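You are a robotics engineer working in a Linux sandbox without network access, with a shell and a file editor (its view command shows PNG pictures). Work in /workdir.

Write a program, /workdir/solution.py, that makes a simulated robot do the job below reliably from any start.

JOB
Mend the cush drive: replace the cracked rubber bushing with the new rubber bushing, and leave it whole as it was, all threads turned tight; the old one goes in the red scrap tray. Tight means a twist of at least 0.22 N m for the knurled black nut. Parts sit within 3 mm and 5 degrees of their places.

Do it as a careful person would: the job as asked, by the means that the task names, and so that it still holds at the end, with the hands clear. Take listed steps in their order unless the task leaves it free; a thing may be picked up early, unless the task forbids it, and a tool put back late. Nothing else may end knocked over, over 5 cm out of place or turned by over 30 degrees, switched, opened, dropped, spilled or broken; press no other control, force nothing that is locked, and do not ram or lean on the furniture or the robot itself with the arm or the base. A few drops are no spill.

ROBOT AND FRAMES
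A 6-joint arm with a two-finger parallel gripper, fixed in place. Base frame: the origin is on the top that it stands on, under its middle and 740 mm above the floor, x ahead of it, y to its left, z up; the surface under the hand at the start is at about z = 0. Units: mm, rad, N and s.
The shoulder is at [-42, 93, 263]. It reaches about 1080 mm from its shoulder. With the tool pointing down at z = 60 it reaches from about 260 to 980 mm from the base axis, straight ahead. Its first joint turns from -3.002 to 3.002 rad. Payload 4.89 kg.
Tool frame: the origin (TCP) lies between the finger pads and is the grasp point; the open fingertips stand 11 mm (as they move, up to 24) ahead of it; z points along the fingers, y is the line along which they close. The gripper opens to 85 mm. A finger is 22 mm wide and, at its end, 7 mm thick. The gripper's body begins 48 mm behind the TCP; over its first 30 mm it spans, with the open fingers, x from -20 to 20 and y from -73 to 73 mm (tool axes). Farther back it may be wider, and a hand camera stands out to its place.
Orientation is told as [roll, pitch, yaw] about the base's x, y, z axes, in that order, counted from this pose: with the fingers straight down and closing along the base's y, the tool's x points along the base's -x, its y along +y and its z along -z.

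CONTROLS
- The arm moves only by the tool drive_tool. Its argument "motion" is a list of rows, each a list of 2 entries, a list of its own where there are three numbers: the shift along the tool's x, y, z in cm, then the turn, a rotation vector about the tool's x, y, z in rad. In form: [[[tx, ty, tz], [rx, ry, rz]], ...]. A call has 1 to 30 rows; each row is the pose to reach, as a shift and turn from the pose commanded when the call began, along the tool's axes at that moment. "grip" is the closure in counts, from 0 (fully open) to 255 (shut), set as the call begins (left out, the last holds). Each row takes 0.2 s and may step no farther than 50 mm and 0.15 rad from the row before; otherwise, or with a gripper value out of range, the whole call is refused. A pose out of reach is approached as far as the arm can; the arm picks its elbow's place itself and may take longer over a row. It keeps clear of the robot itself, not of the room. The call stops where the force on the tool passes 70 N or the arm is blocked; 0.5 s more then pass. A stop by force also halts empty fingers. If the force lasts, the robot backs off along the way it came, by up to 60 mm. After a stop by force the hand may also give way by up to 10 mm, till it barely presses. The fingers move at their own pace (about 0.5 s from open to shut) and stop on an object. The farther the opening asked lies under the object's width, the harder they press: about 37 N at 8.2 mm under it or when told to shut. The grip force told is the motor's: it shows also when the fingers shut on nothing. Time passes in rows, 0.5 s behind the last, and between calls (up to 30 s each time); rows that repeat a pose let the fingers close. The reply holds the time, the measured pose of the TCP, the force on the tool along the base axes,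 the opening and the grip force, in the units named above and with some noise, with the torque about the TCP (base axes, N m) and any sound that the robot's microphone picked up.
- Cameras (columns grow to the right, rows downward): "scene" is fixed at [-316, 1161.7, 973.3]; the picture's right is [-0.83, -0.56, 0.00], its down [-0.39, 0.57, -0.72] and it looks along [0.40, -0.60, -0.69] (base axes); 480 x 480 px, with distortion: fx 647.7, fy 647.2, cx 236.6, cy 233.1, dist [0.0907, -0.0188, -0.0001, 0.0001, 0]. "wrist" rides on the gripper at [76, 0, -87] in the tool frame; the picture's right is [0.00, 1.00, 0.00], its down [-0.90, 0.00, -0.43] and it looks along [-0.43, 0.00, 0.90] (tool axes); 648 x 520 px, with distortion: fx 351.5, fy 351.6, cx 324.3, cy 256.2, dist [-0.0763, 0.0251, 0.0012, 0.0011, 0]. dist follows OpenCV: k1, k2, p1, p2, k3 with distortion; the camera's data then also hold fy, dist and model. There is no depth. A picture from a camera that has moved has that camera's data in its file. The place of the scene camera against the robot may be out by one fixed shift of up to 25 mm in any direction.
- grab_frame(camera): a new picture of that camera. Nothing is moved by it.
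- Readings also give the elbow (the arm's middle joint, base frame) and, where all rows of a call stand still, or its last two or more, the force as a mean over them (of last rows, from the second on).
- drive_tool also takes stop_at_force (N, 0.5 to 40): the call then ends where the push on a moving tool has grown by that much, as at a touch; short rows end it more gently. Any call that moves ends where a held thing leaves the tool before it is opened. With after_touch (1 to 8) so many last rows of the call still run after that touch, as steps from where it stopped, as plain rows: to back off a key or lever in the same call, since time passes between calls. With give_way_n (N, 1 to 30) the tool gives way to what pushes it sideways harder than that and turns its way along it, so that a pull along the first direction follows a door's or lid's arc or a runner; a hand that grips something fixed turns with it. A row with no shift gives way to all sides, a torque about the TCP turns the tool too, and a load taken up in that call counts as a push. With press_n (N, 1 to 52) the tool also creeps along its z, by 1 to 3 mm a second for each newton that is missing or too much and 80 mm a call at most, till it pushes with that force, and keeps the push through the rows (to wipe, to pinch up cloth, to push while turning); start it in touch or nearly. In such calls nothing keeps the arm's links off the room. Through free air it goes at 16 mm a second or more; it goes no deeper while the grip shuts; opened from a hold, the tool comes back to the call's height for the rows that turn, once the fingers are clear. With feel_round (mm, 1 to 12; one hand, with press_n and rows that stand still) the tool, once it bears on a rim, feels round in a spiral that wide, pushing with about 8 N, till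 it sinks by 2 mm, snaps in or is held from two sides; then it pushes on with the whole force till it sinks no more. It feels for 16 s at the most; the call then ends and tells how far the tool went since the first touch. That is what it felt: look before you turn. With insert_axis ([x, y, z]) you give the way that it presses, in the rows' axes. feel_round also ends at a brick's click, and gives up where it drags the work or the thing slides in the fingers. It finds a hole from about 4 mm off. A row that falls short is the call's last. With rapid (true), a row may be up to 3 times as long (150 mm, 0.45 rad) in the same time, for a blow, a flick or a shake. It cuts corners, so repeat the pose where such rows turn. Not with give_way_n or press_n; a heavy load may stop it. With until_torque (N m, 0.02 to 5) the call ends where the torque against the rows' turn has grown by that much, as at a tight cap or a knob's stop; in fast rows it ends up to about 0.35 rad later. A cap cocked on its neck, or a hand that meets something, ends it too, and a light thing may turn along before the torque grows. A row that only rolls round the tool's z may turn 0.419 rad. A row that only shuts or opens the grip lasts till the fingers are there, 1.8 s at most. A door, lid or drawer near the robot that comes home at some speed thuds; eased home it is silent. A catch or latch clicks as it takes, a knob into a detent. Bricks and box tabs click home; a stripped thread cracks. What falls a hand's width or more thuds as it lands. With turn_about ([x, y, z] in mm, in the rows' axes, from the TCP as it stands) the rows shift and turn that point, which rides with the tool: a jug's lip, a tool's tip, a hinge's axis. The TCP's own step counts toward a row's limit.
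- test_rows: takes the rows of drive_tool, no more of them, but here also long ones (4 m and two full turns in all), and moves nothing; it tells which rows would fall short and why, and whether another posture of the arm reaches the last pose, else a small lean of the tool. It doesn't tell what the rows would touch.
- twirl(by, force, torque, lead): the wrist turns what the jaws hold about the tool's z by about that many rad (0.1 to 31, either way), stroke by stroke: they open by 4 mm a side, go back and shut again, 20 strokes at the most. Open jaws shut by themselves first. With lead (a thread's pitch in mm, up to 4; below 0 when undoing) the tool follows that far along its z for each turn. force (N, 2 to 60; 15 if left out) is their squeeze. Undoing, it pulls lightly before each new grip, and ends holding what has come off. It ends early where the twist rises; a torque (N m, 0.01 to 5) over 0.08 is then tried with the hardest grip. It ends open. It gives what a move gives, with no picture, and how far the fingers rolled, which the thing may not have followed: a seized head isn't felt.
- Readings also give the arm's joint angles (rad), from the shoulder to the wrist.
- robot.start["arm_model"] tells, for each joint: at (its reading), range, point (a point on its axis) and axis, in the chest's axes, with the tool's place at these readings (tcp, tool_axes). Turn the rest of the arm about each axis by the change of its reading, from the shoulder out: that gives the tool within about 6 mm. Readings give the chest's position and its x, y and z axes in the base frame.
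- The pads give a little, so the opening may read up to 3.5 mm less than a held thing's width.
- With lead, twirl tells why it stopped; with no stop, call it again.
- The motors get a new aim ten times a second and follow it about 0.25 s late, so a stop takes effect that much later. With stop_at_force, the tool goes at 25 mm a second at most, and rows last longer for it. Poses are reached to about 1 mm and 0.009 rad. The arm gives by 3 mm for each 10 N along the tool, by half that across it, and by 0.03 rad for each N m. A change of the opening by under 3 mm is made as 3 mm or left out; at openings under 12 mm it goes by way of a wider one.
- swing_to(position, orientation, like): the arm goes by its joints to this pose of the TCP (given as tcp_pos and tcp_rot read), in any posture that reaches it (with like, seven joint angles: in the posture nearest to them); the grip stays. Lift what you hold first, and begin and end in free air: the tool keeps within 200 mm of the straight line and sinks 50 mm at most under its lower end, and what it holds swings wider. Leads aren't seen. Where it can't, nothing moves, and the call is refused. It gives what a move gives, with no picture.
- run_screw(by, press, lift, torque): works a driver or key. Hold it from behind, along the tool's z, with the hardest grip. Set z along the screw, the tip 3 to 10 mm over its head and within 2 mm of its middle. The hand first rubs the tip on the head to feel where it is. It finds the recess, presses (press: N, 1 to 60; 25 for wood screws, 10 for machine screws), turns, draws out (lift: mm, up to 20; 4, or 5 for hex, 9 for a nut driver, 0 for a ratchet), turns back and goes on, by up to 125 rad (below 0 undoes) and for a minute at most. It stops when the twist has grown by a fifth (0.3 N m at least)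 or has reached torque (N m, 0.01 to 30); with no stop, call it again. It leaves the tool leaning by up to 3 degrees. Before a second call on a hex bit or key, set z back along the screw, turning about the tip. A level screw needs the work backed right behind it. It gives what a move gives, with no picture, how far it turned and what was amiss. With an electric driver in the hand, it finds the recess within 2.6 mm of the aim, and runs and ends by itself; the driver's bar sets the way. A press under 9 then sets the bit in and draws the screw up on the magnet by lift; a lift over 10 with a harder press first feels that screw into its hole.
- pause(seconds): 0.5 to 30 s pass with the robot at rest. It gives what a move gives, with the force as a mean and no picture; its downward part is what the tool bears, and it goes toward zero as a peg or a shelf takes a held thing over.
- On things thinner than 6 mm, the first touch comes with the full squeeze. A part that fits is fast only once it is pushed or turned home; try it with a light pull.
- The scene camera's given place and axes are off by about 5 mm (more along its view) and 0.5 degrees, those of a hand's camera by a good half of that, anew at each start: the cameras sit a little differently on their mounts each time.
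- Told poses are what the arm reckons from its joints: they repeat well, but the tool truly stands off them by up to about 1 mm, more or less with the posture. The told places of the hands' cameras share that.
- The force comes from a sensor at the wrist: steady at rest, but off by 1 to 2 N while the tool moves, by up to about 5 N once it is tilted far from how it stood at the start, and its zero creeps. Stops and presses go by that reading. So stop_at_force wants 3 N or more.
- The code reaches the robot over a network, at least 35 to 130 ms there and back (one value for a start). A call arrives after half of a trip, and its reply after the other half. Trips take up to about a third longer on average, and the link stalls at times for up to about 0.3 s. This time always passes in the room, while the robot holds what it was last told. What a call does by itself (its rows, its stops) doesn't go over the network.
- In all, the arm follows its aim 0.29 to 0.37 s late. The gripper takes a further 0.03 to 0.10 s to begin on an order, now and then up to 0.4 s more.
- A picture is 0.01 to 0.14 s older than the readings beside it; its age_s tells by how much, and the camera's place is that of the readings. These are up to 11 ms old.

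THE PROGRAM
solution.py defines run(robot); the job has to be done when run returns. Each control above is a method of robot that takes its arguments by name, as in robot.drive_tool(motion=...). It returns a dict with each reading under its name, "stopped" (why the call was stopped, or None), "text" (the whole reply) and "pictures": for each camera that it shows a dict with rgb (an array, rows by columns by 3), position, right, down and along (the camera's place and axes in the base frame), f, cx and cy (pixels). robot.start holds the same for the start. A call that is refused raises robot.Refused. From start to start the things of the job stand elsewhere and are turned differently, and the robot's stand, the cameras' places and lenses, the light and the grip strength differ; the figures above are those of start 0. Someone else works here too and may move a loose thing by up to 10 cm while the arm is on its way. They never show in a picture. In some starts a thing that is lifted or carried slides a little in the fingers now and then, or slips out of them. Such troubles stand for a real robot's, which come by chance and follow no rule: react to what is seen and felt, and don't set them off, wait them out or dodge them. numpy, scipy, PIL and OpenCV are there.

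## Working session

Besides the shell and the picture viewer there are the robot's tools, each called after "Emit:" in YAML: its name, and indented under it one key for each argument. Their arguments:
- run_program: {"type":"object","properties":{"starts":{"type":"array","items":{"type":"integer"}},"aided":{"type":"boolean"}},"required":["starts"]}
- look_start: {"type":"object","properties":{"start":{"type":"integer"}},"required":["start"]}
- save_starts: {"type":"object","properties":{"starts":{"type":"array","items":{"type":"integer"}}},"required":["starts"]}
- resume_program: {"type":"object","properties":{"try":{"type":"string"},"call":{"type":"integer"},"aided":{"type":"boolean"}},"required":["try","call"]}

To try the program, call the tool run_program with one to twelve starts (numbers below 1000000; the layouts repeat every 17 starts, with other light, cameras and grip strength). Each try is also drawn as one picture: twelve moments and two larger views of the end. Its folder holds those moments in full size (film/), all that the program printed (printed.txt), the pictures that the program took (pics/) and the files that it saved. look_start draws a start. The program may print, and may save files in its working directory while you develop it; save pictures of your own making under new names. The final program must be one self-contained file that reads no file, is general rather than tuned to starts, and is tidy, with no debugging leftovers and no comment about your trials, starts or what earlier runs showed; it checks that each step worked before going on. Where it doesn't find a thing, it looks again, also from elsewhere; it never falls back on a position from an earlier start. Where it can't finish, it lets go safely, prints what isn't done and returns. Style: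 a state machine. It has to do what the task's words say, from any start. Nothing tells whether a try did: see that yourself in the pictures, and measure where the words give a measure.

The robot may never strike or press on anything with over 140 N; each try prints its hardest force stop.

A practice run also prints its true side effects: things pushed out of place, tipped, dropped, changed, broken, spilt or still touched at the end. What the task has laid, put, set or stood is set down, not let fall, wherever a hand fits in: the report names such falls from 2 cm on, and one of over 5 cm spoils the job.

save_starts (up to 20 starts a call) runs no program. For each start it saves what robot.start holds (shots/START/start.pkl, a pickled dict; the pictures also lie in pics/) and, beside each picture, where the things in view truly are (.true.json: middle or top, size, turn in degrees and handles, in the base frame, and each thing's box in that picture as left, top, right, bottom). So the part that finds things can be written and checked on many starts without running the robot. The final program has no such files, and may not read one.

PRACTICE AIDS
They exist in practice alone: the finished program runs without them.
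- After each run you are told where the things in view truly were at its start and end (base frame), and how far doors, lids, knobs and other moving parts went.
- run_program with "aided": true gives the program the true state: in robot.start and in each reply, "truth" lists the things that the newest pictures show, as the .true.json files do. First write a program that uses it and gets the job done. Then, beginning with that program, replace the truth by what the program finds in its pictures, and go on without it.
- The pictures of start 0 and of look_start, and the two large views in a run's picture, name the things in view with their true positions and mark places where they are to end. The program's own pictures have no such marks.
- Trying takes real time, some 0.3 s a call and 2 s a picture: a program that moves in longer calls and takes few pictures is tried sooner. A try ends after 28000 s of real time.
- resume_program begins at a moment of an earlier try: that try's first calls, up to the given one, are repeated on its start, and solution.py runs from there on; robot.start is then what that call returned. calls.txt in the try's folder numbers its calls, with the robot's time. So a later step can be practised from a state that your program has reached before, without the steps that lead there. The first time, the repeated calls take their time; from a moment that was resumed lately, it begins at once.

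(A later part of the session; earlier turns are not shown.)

```bash
cd /workdir && cat src/b_vision.py src/c_bench.py
```

```text
# ---------------------------------------------------------------------------------------------------- seeing

def recent_property(method):
    """A property whose value is kept for the last few objects only, as it takes much memory."""
    return property(lru_cache(maxsize=6)(method))


class View:
    """A picture with its camera. The colour maps run from 0 to 1 and are reckoned against the bench's wood."""

    def __init__(self, picture, position=None):
        self.rgb = np.asarray(picture['rgb'])
        self.focal = np.array([picture['f'], picture.get('fy', picture['f'])])
        self.centre = np.array([picture['cx'], picture['cy']])
        self.distortion = np.asarray(picture.get('dist', np.zeros(5)), float)
        axes = np.column_stack([picture['right'], picture['down'], picture['along']])
        self.axes = self.told_axes = Rotation.from_matrix(axes).as_matrix()
        self.position = self.told_position = np.array(picture['position'] if position is None else position, float)
        self.last_row = self.rgb.shape[0] - 1
        self.change = None

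    def remount(self, error):
        """Corrects the camera's place by a shift and a turn, both in its own axes."""
        self.position = self.told_position + self.told_axes @ error[:3]
        self.axes = self.told_axes @ Rotation.from_rotvec(error[3:]).as_matrix()
        return self

    def project(self, points):
        local = (np.asarray(points, float) - self.position) @ self.axes
        depth = np.maximum(local[..., 2], 1e-3)
        x, y = np.clip(local[..., 0] / depth, -1.5, 1.5), np.clip(local[..., 1] / depth, -1.5, 1.5)
        k1, k2, p1, p2, k3 = self.distortion
        r2 = x * x + y * y
        gain = 1 + r2 * (k1 + r2 * (k2 + r2 * k3))
        bent = [x * gain + 2 * p1 * x * y + p2 * (r2 + 2 * x * x), y * gain + 2 * p2 * x * y + p1 * (r2 + 2 * y * y)]
        return np.stack(bent, -1) * self.focal + self.centre

    def sample(self, image, points):
        """The image's values at points in space, and whether each of them is in sight above the fingers."""
        pixels = self.project(points)
        column, row = pixels[..., 0], pixels[..., 1]
        seen = (column >= 0) & (column <= self.rgb.shape[1] - 1) & (row >= 0) & (row <= self.last_row)
        return ndimage.map_coordinates(image, [row, column], order=1, mode='nearest'), seen

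    @property
    def smooth(self):
        return cv2.GaussianBlur(self.rgb.astype(np.float32), (0, 0), 0.7) + 4

    @cached_property
    def wood_colour(self):
        red, green, blue = self.smooth[:int(self.last_row):2, ::2].reshape(-1, 3).T
        wood = (abs(np.log(red / green) - 0.29) < 0.19) & (abs(np.log(green / blue) - 0.4) < 0.22) & (green > 45)
        if wood.sum() < 200:
            wood[:] = True
        return np.median(green[wood]) * np.float32([np.median((red / green)[wood]), 1, np.median((blue / green)[wood])])

    @recent_property
    def tone(self):
        """Redness, yellowness and lightness, each 0 on plain wood."""
        red, green, blue = np.log(self.smooth / self.wood_colour).transpose(2, 0, 1)
        return red - green, green - blue, np.log(self.smooth.sum(2) / self.wood_colour.sum())

    @recent_property
    def channels(self):
        """LIGHT and WARMTH, scaled so that a clear edge is a step of 1 or more in either."""
        red, _, blue = (self.smooth / self.wood_colour).transpose(2, 0, 1)
        return 9 * np.sqrt(blue), 10 * (red - 0.56 * blue)

    @property
    def red(self):
        return ramp(self.tone[0], 0.35, 0.55)

    @recent_property
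    def gold(self):
        return ramp(self.tone[1], 0.15, 0.35) * (1 - self.red)

    @recent_property
    def plain(self):
        """Black, grey, white or blue: anything colder or much darker than wood."""
        cold = ramp(self.tone[0] + self.tone[1], -0.17, -0.33)
        dark = ramp(self.tone[2], -0.7, -1.0)
        return np.maximum(cold, dark) * (1 - self.red) * (1 - self.gold)

    @property
    def wood(self):
        return (1 - self.red) * (1 - self.gold) * (1 - self.plain)

    @property
    def brown(self):
        """Wood, or rubber that has perished."""
        return ramp(self.tone[0] + self.tone[1], -0.5, -0.38) * (1 - self.red) * (1 - self.gold)

    def compare(self, before, colour, body):
        """Maps where a colour is new since an earlier picture from the same place, or lies within a body's outline."""
        column, row = self.project(body[0]) - before.project(body[0])
        old, new = ndimage.shift(before.tone, (0, row, column), order=1, mode='nearest'), np.array(self.tone)
        beyond = np.maximum(new - ndimage.maximum_filter(old, (1, 3, 3)), ndimage.minimum_filter(old, (1, 3, 3)) - new)
        change = ramp(np.max([beyond[0], beyond[1], 0.4 * beyond[2]], 0), 0.08, 0.2).astype(np.float32)
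        cv2.fillConvexPoly(change, cv2.convexHull(self.project(body).round().astype(np.int32)), 1)
        self.change = change * getattr(self, colour)


def ring_mean(views, colour, places, z, radii):
    """For each place of a grid, the mean of a colour on a level ring round it, and how much of the ring shows."""
    step = places[1, 0, 0] - places[0, 0, 0]
    total = count = 0
    for view in views:
        values, seen = view.sample(getattr(view, colour), at_height(places, z))
        total, count = total + values * seen, count + seen
    kernel = ring_kernel(*radii, step)
    kernel /= kernel.sum()
    mean, shown = (cv2.filter2D(field.astype(np.float32), -1, kernel, borderType=cv2.BORDER_CONSTANT)
                   for field in (total / np.maximum(count, 1), count > 0))
    return mean / np.maximum(shown, 0.05), shown


def peaks(score, places, least, apart, most=4):
    """The places of the highest scores, best first."""
    score, found = score.copy(), []
    while len(found) < most and score.max() >= least:
        found.append(places[np.unravel_index(score.argmax(), score.shape)])
        score[distance(places, found[-1]) < apart] = -1
    return found


def sprocket_places(view, centre, reach, foot, step=3.0, least=0.45):
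    """Places where a gold disc of the sprocket's size shows."""
    places = grid(centre, reach + 90, step)
    inside, shown = ring_mean([view], 'gold', places, foot + DISC_HEIGHT, CARRIER.face)
    outside, _ = ring_mean([view], 'gold', places, foot + DISC_HEIGHT, (70, 88))
    return peaks((inside - outside) * ramp(shown, 0.2, 0.7), places, least, 80)


OUTWARD = at_height(heading(np.linspace(0, TURN, 48, endpoint=False)), 0)


def bolt_places(xy, yaw):
    return xy + BOLT_CIRCLE * heading(yaw + QUARTER * (np.arange(4) + 0.5))


def find_bolts(view, xy, foot):
    """The carrier's yaw (within a quarter turn) and the points in space of those bolt heads that show."""
    z = foot + BOLT_HEIGHT
    yaws = np.linspace(0, QUARTER, 45, endpoint=False)
    heads = np.array([bolt_places(xy, yaw) for yaw in yaws])[:, :, None, None] + grid((0, 0), 5, 2.5)
    gold, seen = view.sample(view.gold, at_height(heads, z))
    yaw = yaws[((1 - gold) * seen).sum((1, 2, 3)).argmax()]
    bolts = {}
    for index, place in enumerate(bolt_places(xy, yaw)):
        for reach in (13, 11, 11):
            patch = grid(place, 15, 0.4)
            yellowness, seen = view.sample(view.tone[1], at_height(patch, z))
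            radius = distance(patch, place)
            head, round_it = np.percentile(yellowness[radius < 7], 25), np.median(yellowness[abs(radius - 13) < 2])
            weight = ramp(yellowness, 0.4 * head + 0.6 * round_it, 0.6 * head + 0.4 * round_it - 1e-6)
            weight *= radius < reach
            if round_it - head < 0.25 or not seen[radius < 9].all():
                break
            place = np.tensordot(weight, patch, 2) / weight.sum()
        else:
            if 90 < weight.sum() * 0.4 ** 2 < 260:
                bolts[index] = at_height(place, z)
    return yaw, bolts


def carrier_pose(view, xy, foot):
    """The carrier's middle and its yaw within a quarter turn, from its bolts; None if too few of them show."""
    yaw, bolts = find_bolts(view, xy, foot)
    if len(bolts) < 3:
        return None
    heads = np.array(list(bolts.values()))[:, :2]
    fit = least_squares(lambda pose: (bolt_places(pose[:2], pose[2])[list(bolts)] - heads).ravel(), [*xy, yaw])
    return (fit.x[:2], fit.x[2]) if abs(fit.fun).max() < 1.5 else None


def fit_leaning(views, guesses):
    """Fits the carrier, in any attitude, to the gold in several views; None if it doesn't fit.

    A pose, guessed or found, is the middle of the hub's top and the carrier's axis.
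    """
    rings = ((12, 0, 0), (17, 0, 0), (27, -7, 1), (54, -5, 1), (60, -5, 1), (72, -6, 0), (78, -6, 0))
    model = np.concatenate([radius * OUTWARD + [0, 0, z] for radius, z, _ in rings])
    wanted = np.repeat([gold for *_, gold in rings], len(OUTWARD))

    def misses(values, images):
        points = values[:3] + Rotation.from_rotvec([*values[3:], 0]).apply(model)
        samples = [view.sample(image, points) for view, image in zip(views, images)]
        return np.concatenate([np.where(seen, gold - wanted, 0.2) for gold, seen in samples])

    poses = [np.r_[hub, np.cross([0, 0, 1], axis)[:2]] for hub, axis in guesses]
    for blur in 8, 3, 1.2:
        images = [cv2.GaussianBlur(view.gold, (0, 0), blur) for view in views]
        fits = [least_squares(misses, pose, args=[images], x_scale=[5, 5, 5, 0.1, 0.1], max_nfev=25) for pose in poses]
        poses = [fit.x for fit in fits]
    best = min(fits, key=lambda fit: fit.cost)
    axis = Rotation.from_rotvec([*best.x[3:], 0]).apply([0, 0, 1.0])
    print('dbg leaning', round(np.mean(best.fun ** 2), 3), best.x[:3], round(np.degrees(np.arccos(axis[2])), 1), round(np.degrees(direction(axis))), 'centre', best.x[:3] - 21 * axis)
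    return (best.x[:3], axis) if np.mean(best.fun ** 2) < 0.12 else None


def fit_camera(sightings, xy, yaw):
    """Fits the hand camera's mounting error and the drive's place to bolt heads seen from several sides.

    A sighting is a view, the bolt's number and its pixel. Gives the error, xy, yaw and the miss in pixels.
    """
    spread = np.array([3, 3, 3, 0.006, 0.006, 0.006])

    def misses(values):
        bolts = at_height(bolt_places(values[6:8], values[8]), CARRIER.seat + BOLT_HEIGHT)
        pixels = [view.remount(values[:6]).project(bolts[index]) - pixel for view, index, pixel in sightings]
        return np.concatenate(pixels + [0.3 * values[:6] / spread])

    fit = least_squares(misses, np.r_[np.zeros(6), xy, yaw], loss='soft_l1', f_scale=0.4,
                        x_scale=np.r_[spread, 3, 3, 0.02])
    return fit.x[:6], fit.x[6:8], fit.x[8], np.median(abs(fit.fun))


def edge_support(view, edges, feet):
    """How clearly a part's edges show, from -1 to 1, for each of several places of its foot."""
    support = []
    for edge in edges:
        middles = feet[..., None, :] + [0, 0, edge.height]
        inner, outer = (view.sample(view.channels[edge.channel], middles + (edge.radius + side) * OUTWARD)[0]
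                        for side in (-0.9, 0.9))
        support.append(np.tanh(edge.sign * (outer - inner)).mean(-1))
    return np.mean(support, 0)


def match_edges(view, shape, foot, reach):
    """Looks within reach of a point for the foot of a part. Gives it and the share of its edges that show."""
    feet = at_height(grid(foot[:2], reach, 0.8), foot[2]).reshape(-1, 3)
    return fit_edges(view, shape, feet[edge_support(view, shape.edges, feet).argmax()])


def on_seat(views, shape, seat):
    """The height of the foot of a part that is on its seat, home or not; None if it is not there."""
    feet = np.stack([at_height(grid(seat, 2, 1.0), z) for z in np.arange(shape.seat - 3, shape.entry + 3, 0.5)])
    support = np.mean([edge_support(view, shape.on_axle or shape.edges, feet) for view in views], 0)
    print('dbg seat', round(support.max(), 2), feet[np.unravel_index(support.argmax(), support.shape)] - [*seat, shape.seat])
    return feet[..., 2].flat[support.argmax()] if support.max() > 0.55 else None


def fit_edges(view, shape, foot):
    """Moves a part's foot sideways till its edges lie on the steepest slopes in the picture."""
    for reach in (3.0, 2.0):
        steps = np.arange(-reach - 0.5, reach + 0.6, 0.25)
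        between = steps[2:-2]
        found = []
        for edge in shape.edges:
            offset = edge.radius * OUTWARD + [0, 0, edge.height]
            pixel = view.project(foot + offset)
            along = view.project(foot + offset + 0.1 * np.cross([0, 0, 1], OUTWARD)) - pixel
            normal = along[:, ::-1] * [-1, 1] / distance(along, 0)[:, None]
            line = pixel[:, None] + steps[:, None] * normal[:, None]
            profile = ndimage.map_coordinates(view.channels[edge.channel], [line[..., 1], line[..., 0]], order=1,
                                              mode='nearest')
            slope = edge.sign * (profile[:, 4:] - profile[:, :-4])
            steepest = slope.max(1)
            weight = np.maximum(slope - 0.75 * steepest[:, None], 0)
            weight *= abs(between - between[slope.argmax(1), None]) < 1.6
            target = pixel + normal * (weight @ between / (weight.sum(1) + 1e-9))[:, None]
            found.append((offset, normal, target, steepest > 0.25))
        offsets, normals, targets, clear = map(np.concatenate, zip(*found))
        if clear.sum() < 8:
            return foot, 0.0
        fit = least_squares(lambda move: ((view.project(foot + [*move, 0] + offsets) - targets) * normals).sum(1)[clear],
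                            [0, 0], loss='cauchy', f_scale=0.6)
        foot = foot + [*fit.x, 0]
    return foot, np.sum(abs(fit.fun) < 1.2) / len(clear)


def blobs(view, shape, centre, reach):
    """Places on the bench with a plain patch of about this part's size."""
    places = grid(centre, reach + 30, 2.0 if reach < 200 else 3.0)
    inside, shown = ring_mean([view], 'plain', places, 0.7 * shape.height, (0, shape.face[1]))
    outside, _ = ring_mean([view], 'plain', places, 0.7 * shape.height, (shape.radius + 7, shape.radius + 19))
    return peaks((inside - outside) * (shown > 0.95) * (distance(places, centre) < reach), places, 0.18, 26, most=8)


def amid_wood(view, xy, radius):
    """Whether the bench's wood shows round most of a thing of this radius."""
    wood, seen = view.sample(view.wood, at_height(xy + (radius + 18) * heading(EVERY_WAY), 0))
    return seen.mean() > 0.6 and wood[seen].mean() > 0.55


def outline_match(view, shape, xy, yaw=None):
    """Slides the outline of a part, lying with this yaw or else upright, over the picture near xy.

    Gives how well it parts plain colour from the rest, from -1 to 1, and the best place for it.
    """
    middle = at_height(xy, shape.height / 2 if yaw is None else shape.radius)
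    axes = np.eye(3) if yaw is None else Rotation.from_euler('yz', [-QUARTER, yaw]).as_matrix()
    boss_radius, boss_height = shape.boss or (shape.radius, 0)
    outline = np.zeros((81, 81), np.uint8)
    for radius, ends in (boss_radius, (0, boss_height)), (shape.radius, (boss_height, shape.height)):
        rims = np.concatenate([radius * OUTWARD + [0, 0, z - shape.height / 2] for z in ends]) @ axes.T
        rays = middle + rims - view.position
        level = rims[:, :2] - rays[:, :2] * rims[:, 2:] / rays[:, 2:]
        cv2.fillConvexPoly(outline, cv2.convexHull(((level[:, ::-1] + 40) * 16).astype(np.int32)), 1, shift=4)
    border = cv2.dilate(outline, np.ones((3, 3), np.uint8), iterations=4) - outline
    places = grid(xy, 54, 1.0)
    plain = view.sample(view.plain, at_height(places, middle[2]))[0].astype(np.float32)
    match = cv2.matchTemplate(plain, (outline / outline.sum() - border / border.sum()).astype(np.float32), cv2.TM_CCORR)
    return match.max(), places[40:-40, 40:-40][np.unravel_index(match.argmax(), match.shape)]


def boss_shadow(view, foot):
    """How dark a band runs across the nut's face on the camera's side, as it does if the boss is on top."""
    arc = heading(direction(view.position - foot) + np.linspace(-0.8, 0.8, 15))
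    points = at_height(foot[:2] + np.arange(10, 15.6, 0.5)[:, None, None] * arc, foot[2] + NUT.height)
    return np.ptp(np.median(view.sample(view.tone[2], points)[0], 1))


def face_tone(view, shape, foot):
    """Median warmth and lightness of a part's top face."""
    radii = np.linspace(shape.face[0] + 0.8, shape.face[1] - 0.8, 4)[:, None, None]
    return tone_at(view, at_height(foot[:2] + radii * heading(EVERY_WAY), foot[2] + shape.height))


def tone_at(view, points):
    redness, yellowness, lightness = (np.median(view.sample(channel, points)[0]) for channel in view.tone)
    return redness + yellowness, lightness


def make_out(view, shape, xy):
    """How the small part near xy stands or lies on the bench; None if the thing there is something else."""
    foot, share = max((match_edges(view, model, at_height(xy, 0), 16)
                       for model in ([NUT, INVERTED_NUT] if shape is NUT else [shape])), key=lambda match: match[1])
    if share > 0.6:
        inverted = shape is NUT and boss_shadow(view, foot) > 0.27
        sighting = Sighting(foot[:2], Stance.INVERTED if inverted else Stance.UPRIGHT)
        warmth, lightness = face_tone(view, shape, foot)
    else:
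        matches = [(*outline_match(view, shape, xy, yaw), yaw) for yaw in np.linspace(0, TURN, 36, endpoint=False)]
        match, middle, yaw = max(matches, key=lambda candidate: candidate[0])
        sighting = Sighting(middle, Stance.LYING, yaw) if match > 0.6 else None
        warmth, lightness = tone_at(view, at_height(grid(middle, 4, 1.0), 2 * shape.radius - 1))
        print('dbg lying', round(match, 2))
    print('dbg make_out', round(share, 2), round(warmth, 2), round(lightness, 2), sighting)
    return sighting if warmth < -0.1 and (lightness > -0.7 if shape.pale else lightness < -0.1) else None


def find_stray(views, drive):
    """The middle of a small thing that has come into the compared views, on the drive or beside it; or None."""
    best, middle = 0.45, None
    for z in range(12, 125, 6):
        places = grid(drive, 400 if z < 20 else DRIVE_RADIUS + 45, 3.0)
        away = distance(places, drive)
        inside, shown = ring_mean(views, 'change', places, z, (0, 14))
        outside, _ = ring_mean(views, 'change', places, z, (26, 36))
        score = (inside - outside) * (shown > 0.9) * (away > 50 if z < 20 else (away > 20) & (away < DRIVE_RADIUS + 15))
        if score.max() > best:
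            best, middle = score.max(), at_height(places[np.unravel_index(score.argmax(), score.shape)], z)
    print('dbg stray', round(best, 2), middle)
    return middle


def find_tray(views, centre, reach):
    """The corners of the largest red patch, if it has a tray's size; else None."""
    step = 3.0
    places = grid(centre, reach, step)
    red, shown = ring_mean(views, 'red', places, 20, (0, step))
    labels, count = ndimage.label(ndimage.binary_fill_holes((red > 0.5) & (shown > 0.5)))
    if not count:
        return None
    box = cv2.minAreaRect(places[labels == np.bincount(labels[labels > 0]).argmax()].astype(np.float32))
    return cv2.boxPoints(box) if min(box[1]) > 80 and max(box[1]) < 190 else None


def inset(corners, xy):
    """How far a place lies inside an outline; below 0 if it is outside."""
    return -np.inf if corners is None else cv2.pointPolygonTest(corners, (float(xy[0]), float(xy[1])), True)


class Bench:
    """A map of the bench round the drive: where its wood is bare, and where its open, known part ends."""
    STEP = 4.0

    def __init__(self, drive, views):
        self.drive = drive
        self.places = grid(drive, 520, self.STEP)
        self.bare, self.red = np.zeros((2, *self.places.shape[:2]), bool)
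        points = at_height(self.places, 0)
        for view in views:
            wood, shown = view.sample(cv2.GaussianBlur(view.wood, (0, 0), 1.5), points)
            for z in (0, 50, 100):
                passing = points + (view.position - points) * z / view.position[2]
                shown &= distance(passing[..., :2], drive) > DRIVE_RADIUS
            self.bare |= shown & (wood > 0.45)
            self.red |= shown & (view.sample(view.red, points)[0] > 0.5)
        plate = distance(self.places, drive) < PLATE_RADIUS
        labels, _ = ndimage.label(ndimage.binary_opening(self.bare | self.red | plate, iterations=3))
        known = ndimage.binary_fill_holes(labels == labels[plate].max())
        self.from_edge = self.room_in(known) - self.room_in(~known)

    def room_in(self, area):
        """For each place, the distance to the nearest one outside an area."""
        return ndimage.distance_transform_edt(area) * self.STEP

    def lookup(self, field, xy):
        cells = (np.atleast_2d(xy) - self.places[0, 0]) / self.STEP
        return ndimage.map_coordinates(field, np.moveaxis(cells, -1, 0), order=1, mode='nearest')

    def best_spot(self, radius, handiness, taken):
        """A place to set a part down: near the drive, and clear of all else and of the taken (xy, radius)."""
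        room = self.room_in(np.pad(self.bare & (self.from_edge > 0), 1))[1:-1, 1:-1]
        for xy, other in taken:
            room = np.minimum(room, distance(self.places, xy) - other)
        away = distance(self.places, self.drive)
        score = np.minimum(room - radius, 45) + 0.3 * np.minimum(self.from_edge, 120) - 0.25 * away + handiness
        score[(room < radius + 14) | (away < 150)] = -np.inf
        if np.isinf(score.max()):
            raise Trouble('there is no free place on the bench')
        return self.places[np.unravel_index(score.argmax(), score.shape)]

    def hand_gaps(self, xy, radius, yaws, opening, lean):
        """For each yaw, the gaps that fingers, knuckles, camera and wrist keep with the hand down on a part at xy."""
        along, across = heading(yaws)[:, None], heading(yaws + QUARTER)[:, None] * [[1], [-1]]
        fingers, knuckles = xy + across * (opening / 2 + 4), xy + across * (opening / 2 + 22)
        camera = xy - along * (76 * np.cos(lean) - 87 * np.sin(lean))
        wrist = xy + along * np.sin(lean) * [[100], [220]]
        room = self.room_in(self.bare | self.red | (distance(self.places, xy) < radius + 10))
        gaps = [self.lookup(room, fingers) - 12]
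        for points, size, overhang in (knuckles, 12, 0), (camera, 15, 15), (wrist, 45, 20):
            gaps += [distance(points, self.drive) - DRIVE_RADIUS - size, self.lookup(self.from_edge, points) + overhang]
        return np.concatenate(gaps, 1)
```

```bash
cd /workdir && sed -n 1,380p src/e_job.py
```

```text
# ---------------------------------------------------------------------------------------------------- the job

class Place(Enum):
    HOME = 'home in the drive'
    PERCHED = 'on its seat, but not home'
    BENCH = 'on the bench'
    TRAY = 'in the scrap tray'
    ASTRAY = 'wherever it has fallen'
    HAND = 'in the hand'
    LOST = 'out of sight'


class State(Enum):
    FIND_DRIVE = auto()
    TRUE_CAMERA = auto()
    SURVEY = auto()
    NEXT_MOVE = auto()
    FIND_CRACKED = auto()
    FIND_TRAY = auto()
    SEARCH = auto()
    UNSCREW = auto()
    TAKE_OUT = auto()
    PICK_UP = auto()
    FISH_OUT = auto()
    TAKE_LEANING = auto()
    TIP_OVER = auto()
    PARK = auto()
    SCRAP = auto()
    FIT = auto()
    START_THREAD = auto()
    TIGHTEN = auto()
    REVIEW = auto()
    RECOVER = auto()
    GIVE_UP = auto()
    DONE = auto()


@dataclass(eq=False)
class Part:
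    name: str
    shape: Shape
    place: Place = Place.HOME
    xy: np.ndarray = None      # where it was last seen or let go
    foot: float = 0.0
    yaw: float = 0.0
    stance: Stance = Stance.UPRIGHT
    tries: int = 0


class Job:
    MOST_TRIES = 24            # reviews and mishaps, for each part

    def __init__(self, robot):
        self.robot = robot
        self.arm = Arm(robot)
        self.nut = Part('nut', NUT)
        self.collar = Part('collar', COLLAR)
        self.carrier = Part('sprocket carrier', CARRIER)
        self.cracked = Part('cracked bushing', BUSHING)
        self.new = Part('new bushing', BUSHING, Place.LOST)
        self.parts = [self.nut, self.collar, self.carrier, self.cracked, self.new]
        self.moves = [(self.nut, Place.BENCH), (self.collar, Place.BENCH), (self.carrier, Place.BENCH),
                      (self.cracked, Place.TRAY), (self.new, Place.HOME), (self.carrier, Place.HOME),
                      (self.collar, Place.HOME), (self.nut, Place.HOME)]
        self.lookout = self.axle = self.drive_yaw = self.pocket = self.tray = self.bench = None
        self.views = []            # from the last look round the drive
        self.views_before = []     # the same from before the present move
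        self.snags = []            # places where a finger met something during the present move
        self.leaning = None        # the carrier's hub and axis, if it has fallen and leans on something
        self.leaning_views = []
        self.hang = 0.0            # how far the held part's foot is under the TCP
        self.held_yaw = 0.0        # the held part's yaw less the tool's
        self.nut_is_tight = False

    def run(self, state=State.FIND_DRIVE):
        while state is not State.DONE:
            try:
                state = getattr(self, state.name.lower())()
            except (Trouble, self.robot.Refused) as trouble:
                print(f'{state.name} ({self.part.name}): {trouble}')
                self.part.tries += 1
                if state is State.GIVE_UP:
                    state = State.DONE
                elif self.bench is None or self.part.tries > self.MOST_TRIES + 4:
                    state = State.GIVE_UP
                else:
                    state = State.RECOVER

    # Choosing ways, places and yaws

    @property
    def part(self):
        return self.moves[0][0]

    @property
    def goal(self):
        return self.moves[0][1]

    @property
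    def seat(self):
        return self.pocket if self.part.shape is BUSHING else self.axle

    @property
    def held_foot(self):
        return self.arm.position[2] - self.hang

    def carry(self, xy, foot, yaw):
        """Takes the held part to a place, no higher over the drive and the bench than it has to be."""
        arm, part = self.arm, self.part
        corners = [arm.aim[:2], xy]
        start, end = distance(corners, self.axle)
        between_pins = part is self.carrier and min(start, end) < 5 and part.stance is Stance.UPRIGHT
        if between_pins:
            side = direction(corners[int(end > start)] - self.axle)
            corners.insert(1, self.axle + 60 * heading(side + wrap(self.drive_yaw - side, QUARTER)))
        line = spaced(corners, 3)
        away = distance(line, self.axle)
        feet = np.interp(away, *np.transpose(part.shape.way))
        if not between_pins and (away.min() < 38 or part.shape is not BUSHING or part.stance is not Stance.UPRIGHT):
            feet = np.maximum(feet, np.interp(away - part.shape.radius, (33, 48), (AXLE_TOP + 9, 0)))
        if end < start:
            arm.rise_to(feet[0] + self.hang)
            arm.turn_to(xy, yaw)
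        arm.follow([arm.aim, *at_height(line, feet + self.hang), at_height(xy, foot + self.hang)])
        arm.turn_to(xy, yaw)

    def free_spot(self):
        """A place on the bench for the present part, leaving the best one to the carrier.

        The carrier keeps off the robot's side of the drive, where the hand has no room to lean.
        """
        arm, places = self.arm, self.bench.places
        handy = np.where(arm.reaches_easily(places), 0, -np.inf)
        handy_for_carrier = handy - 100 * (distance(places, arm.pivot) < distance(self.axle, arm.pivot) - 50)
        taken = [(part.xy, part.shape.radius + 5) for part in self.parts
                 if part.place is Place.BENCH and part is not self.part] + [(xy, 10) for xy in self.snags]
        if self.part is self.carrier:
            return self.bench.best_spot(CARRIER.radius, handy_for_carrier, taken)
        if self.cracked.place is Place.HOME and self.carrier.place is Place.HOME:
            taken.append((self.bench.best_spot(CARRIER.radius, handy_for_carrier, taken), CARRIER.radius + 5))
        return self.bench.best_spot(28, handy, taken)

    def in_range(self, xy, yaws, margin=0.15):
        return abs(self.arm.wrist_for(xy, yaws)) < self.arm.wrist_range - margin

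    def easiest(self, xy, yaws):
        """Of several yaws, the one within the wrist's range that takes the least turning."""
        return yaws[np.argmin(abs(self.arm.wrist_for(xy, yaws) - self.arm.wrist) - 10 * self.in_range(xy, yaws))]

    def hand_gaps(self, xy, yaws, opening, lean=0.0, foot=0.0):
        """For each yaw, the gaps that the hand keeps to the things round a part at xy."""
        fingers = xy + heading(yaws + QUARTER)[:, None] * [[1], [-1]] * (opening / 2 + 4)
        posts = [(self.axle, 20)] + [(snag, 4) for snag in self.snags]
        if self.part.shape is BUSHING:
            posts += [(pocket, BUSHING.radius) for pocket in bolt_places(self.axle, self.drive_yaw)
                      if distance(pocket, self.pocket) > 1]
        gaps = [distance(fingers, post) - radius - 12 for post, radius in posts]
        gaps.append([[abs(inset(self.tray, finger)) - 14 for finger in pair] for pair in fingers])
        if foot < 35:
            gaps.append(self.bench.hand_gaps(xy, self.part.shape.radius, yaws, opening, lean))
        return np.concatenate(gaps, 1)

    def roomiest(self, xy, yaws, opening, leans=(0.0,), foot=0.0):
        """Of several yaws for the hand at a part, the easiest among those that leave it the most room."""
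        gaps = np.minimum(np.hstack([self.hand_gaps(xy, yaws, opening, lean, foot) for lean in leans]), 25)
        room = gaps.sum(1) + gaps.min(1) + 1000 * self.in_range(xy, yaws)
        return self.easiest(xy, yaws[room > room.max() - 4])

    def seat_yaw(self):
        """The tool's yaw for taking the present part out of the drive or putting it in."""
        part = self.part
        if part.shape is BUSHING:
            return direction(self.axle - self.pocket)
        if part is self.carrier:
            if part.place is Place.HAND:
                return self.drive_yaw - self.held_yaw
            return self.easiest(self.axle, part.yaw + QUARTER * np.arange(4))
        return self.arm.yaw_for(self.axle, -STROKE / 2) if part is self.nut else self.arm.yaw

    def pick_yaw(self, xy):
        """The tool's yaw for taking the present part from the bench."""
        yaws = self.arm.yaw + EVERY_WAY
        if self.part is self.carrier:
            turns = QUARTER * np.arange(4)
            yaws = self.part.yaw + turns[self.in_range(self.axle, self.drive_yaw + turns)]
        return self.roomiest(xy, yaws, self.part.shape.opening)

    # Looking

    def look_from(self, xy, z, yaw):
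        self.arm.go(xy, z, yaw)
        return self.arm.look()

    def look_round(self):
        self.arm.rise_to(OVER_THE_DRIVE)
        self.arm.open_to(85)
        return [self.look_from(self.lookout, z, self.arm.yaw_for(self.lookout, wrist)) for z, wrist in LOOKOUTS]

    def look_farther(self):
        """Yields views of the bench from all round the drive, and takes them into its map."""
        views = list(self.views)
        for angle in EVERY_WAY[::4]:
            xy = self.arm.within_reach(self.axle + 220 * heading(angle))
            for _ in range(2):
                yaw = self.easiest(xy, self.arm.yaw + np.array([QUARTER, -QUARTER]))
                views.append(self.look_from(xy, LOOKOUT_HEIGHT, yaw))
            self.bench = Bench(self.axle, views)
            yield from views[-2:]

    def take_stock(self, views):
        self.views, self.bench = views, Bench(self.axle, views)
        self.tray = find_tray(views, self.axle, 450)

    def sightings(self, view, part, centre, reach):
        """Yields the places where a view shows the part on the bench, the nearest to the centre first."""
        carrier = part is self.carrier
        places = sprocket_places(view, centre, reach, 0, 3, 0.3) if carrier else blobs(view, part.shape, centre, reach)
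        others = [other for other in self.parts if other is not part and other.place is Place.BENCH]
        for xy in sorted(places, key=lambda place: distance(place, centre)):
            if not self.arm.reaches(xy) or not carrier and distance(xy, self.axle) < DRIVE_RADIUS + 30:
                continue
            if carrier:
                xy, yaw = carrier_pose(view, xy, 0) or (xy, np.nan)
                yield Sighting(xy, yaw=part.yaw + wrap(yaw - part.yaw, QUARTER))
            elif amid_wood(view, xy, part.shape.radius) and all(distance(xy, other.xy) > other.shape.radius
                                                                for other in others):
                yield from filter(None, [make_out(view, part.shape, xy)])

    def inspect(self, xy):
        """Looks closely at the bench for the present part, and follows it till it shows right under the hand."""
        arm, part = self.arm, self.part
        for _ in range(4):
            yaw = self.pick_yaw(xy)
            arm.go(xy, part.shape.height + (135 if part is self.carrier else 85), yaw)
            seen = next(self.sightings(arm.look(), part, xy, 125), None)
            if seen is None:
                break
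            moved, xy = distance(seen.xy, xy), seen.xy
            if not np.isnan(seen.yaw):
                part.xy, part.foot, part.yaw, part.stance = xy, 0.0, seen.yaw, seen.stance
                if moved < 10:
                    part.place = Place.BENCH
                    return True
        return False

    def look_into(self, xy):
        """Whether the present part really is near xy, as seen from high above first. Notes how it stands."""
        arm, part = self.arm, self.part
        if part is not self.carrier:
            above = self.look_from(xy, LOOKOUT_HEIGHT, arm.yaw)
            return any(self.inspect(seen.xy) for seen in self.sightings(above, part, xy, 40))
        views = [self.look_from(xy, LOOKOUT_HEIGHT, arm.yaw_for(xy, wrist)) for wrist in (-2.1, 0, 2.1)]
        outward = at_height(0.7 * heading(direction(xy - self.axle)), 0.7)
        guesses = [(at_height(xy, z), axis) for z in (45, 90) for axis in ([0, 0, 1], outward)]
        self.leaning = fit_leaning(views, guesses)
        if self.leaning is None:
            return False
        hub, axis = self.leaning
        if axis[2] > np.cos(0.08) and hub[2] < CARRIER.height + 8:
            return self.inspect(hub[:2])
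        part.place, part.xy, part.stance, self.leaning_views = Place.ASTRAY, hub[:2], Stance.LYING, views
        return True

    def locate(self):
        """Works out from the last look round where the present part is."""
        part, shape = self.part, self.part.shape
        foot = on_seat(self.views, shape, self.seat)
        if foot is not None:
            home = foot < shape.seat + 2.5 and (part is not self.nut or self.nut_is_tight)
            part.place, part.xy, part.foot = Place.HOME if home else Place.PERCHED, self.seat, foot
            part.stance = Stance.UPRIGHT
            return
        part.place = Place.LOST
        if part is self.carrier:
            return
        body = np.concatenate([[*self.seat, z] + shape.radius * OUTWARD for z in (shape.seat, shape.seat + shape.height)])
        for view, before in zip(self.views, self.views_before):
            view.compare(before, *(('brown', body) if part is self.cracked else ('plain', body[:1])))
        middle = find_stray(self.views, self.axle)
        if middle is None or not self.arm.reaches(middle[:2]):
            return
        xy, in_tray = middle[:2], inset(self.tray, middle) > 5
        in_the_open = distance(xy, self.axle) > PLATE_RADIUS and not in_tray
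        if part is self.cracked or not (in_the_open and self.inspect(xy)):
            part.place = Place.TRAY if in_tray else Place.ASTRAY
            part.xy, part.foot, part.stance = xy, max(middle[2] - 14, 0), Stance.LYING

    # Handling

    def hover(self, yaw):
        """Brings the open fingers to just above the present part."""
        part, arm = self.part, self.arm
        arm.move(at_height(part.xy, part.foot + part.shape.height + FINGERTIPS + 6), turn=wrap(yaw - arm.yaw))

    def grasp(self):
        """Lowers the open fingers round the present part and shuts them."""
        part, shape, arm = self.part, self.part.shape, self.arm
        z = part.foot + shape.grip
        if shape is BUSHING and part.place is not Place.BENCH:
            z = max(z, POCKET_RIM + FINGERTIPS + 1)
        if arm.feel(arm.position[2] - z, 7) and arm.position[2] > z + 2.5:
            self.note_snags()
            raise Trouble('the fingers met something on their way down')
        if not arm.shut_on(shape.width):
            raise Trouble('the fingers missed it')
        self.hang, self.held_yaw = arm.position[2] - part.foot, part.yaw - arm.yaw

    def note_snags(self):
        arm = self.arm
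        self.snags += list(arm.position[:2] + heading(arm.yaw + QUARTER) * [[1], [-1]] * (arm.width / 2 + 4))

    def lift_out(self, rise, force):
        if self.arm.feel(-rise, force):
            raise Trouble('it sticks')
        self.part.place = Place.HAND

    def let_go(self, spread=12):
        """Opens the fingers, and rises clear of the part."""
        arm, part = self.arm, self.part
        part.place, part.xy, part.yaw = Place.LOST, arm.position[:2], arm.yaw + self.held_yaw
        arm.open_to(arm.width + spread)
        arm.move(arm.position + [0, 0, 45], lean=arm.lean)

    def set_down(self, xy, yaw, floor):
        """Lowers the held part till it stands, and lets go."""
        self.carry(xy, floor + 45, yaw)
        if not self.arm.feel(66, 4, gently=27) or self.held_foot > floor + 20:
            self.snags.append(xy)
            raise Trouble('it did not come to stand where it should')
        self.let_go()

    def pull_test(self):
        """Whether the thread holds the nut against a light pull."""
        self.arm.roll(0, hold=2)
        resting = self.arm.force[2]
        self.arm.roll(0, 2.0, hold=3)
        holds = self.arm.force[2] < resting - 2.0
        self.arm.roll(0, -2.0)
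        return holds

    def regrip(self, wrist, lightly=False):
        """Lets go of the nut on the axle and takes it again with the wrist at this angle."""
        self.arm.open_to(NUT.opening, roll=wrist - self.arm.wrist)
        if not self.arm.shut_on(NUT.width, lightly=lightly):
            raise Trouble('the fingers missed it')

    def peak_twist(self):
        """Turns the nut on by small steps in the full grip, till the twist is high enough. Gives the highest felt."""
        self.regrip(min(self.arm.wrist, 0.0))
        peak = 0.0
        for _ in range(20):
            self.arm.roll(0.04, hold=2)
            peak = max(peak, self.arm.reply['torque'][2])
            if peak >= TIGHTEN_TO:
                break
        return peak

    def line_up_carrier(self):
        """The turn that brings the held carrier's pins over the bushings."""
        arm = self.arm
        _, bolts = find_bolts(arm.look(), arm.position[:2], self.held_foot)
        sides = [bolts[index] - bolts[(index + 1) % 4] for index in bolts if (index + 1) % 4 in bolts]
        if not sides:
            return 0.0
        turn = np.mean([wrap(self.drive_yaw - direction(side), QUARTER) for side in sides])
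        print('dbg line up', len(sides), round(turn, 3))
        return turn if abs(turn) > 0.02 else 0.0

    # The states

    def find_drive(self):
        """Goes above what looks like the sprocket. If nothing does, the hand feels its way to other viewpoints."""
        arm = self.arm
        home, bearing = arm.position[:2], direction(arm.position[:2] - arm.pivot)
        vantages = [home] + [arm.pivot + 480 * heading(bearing + side) for side in (0, 0.7, -0.7)]
        for vantage in [None] + vantages:
            if vantage is None:
                views = [View(self.robot.start['pictures']['scene'])]
```

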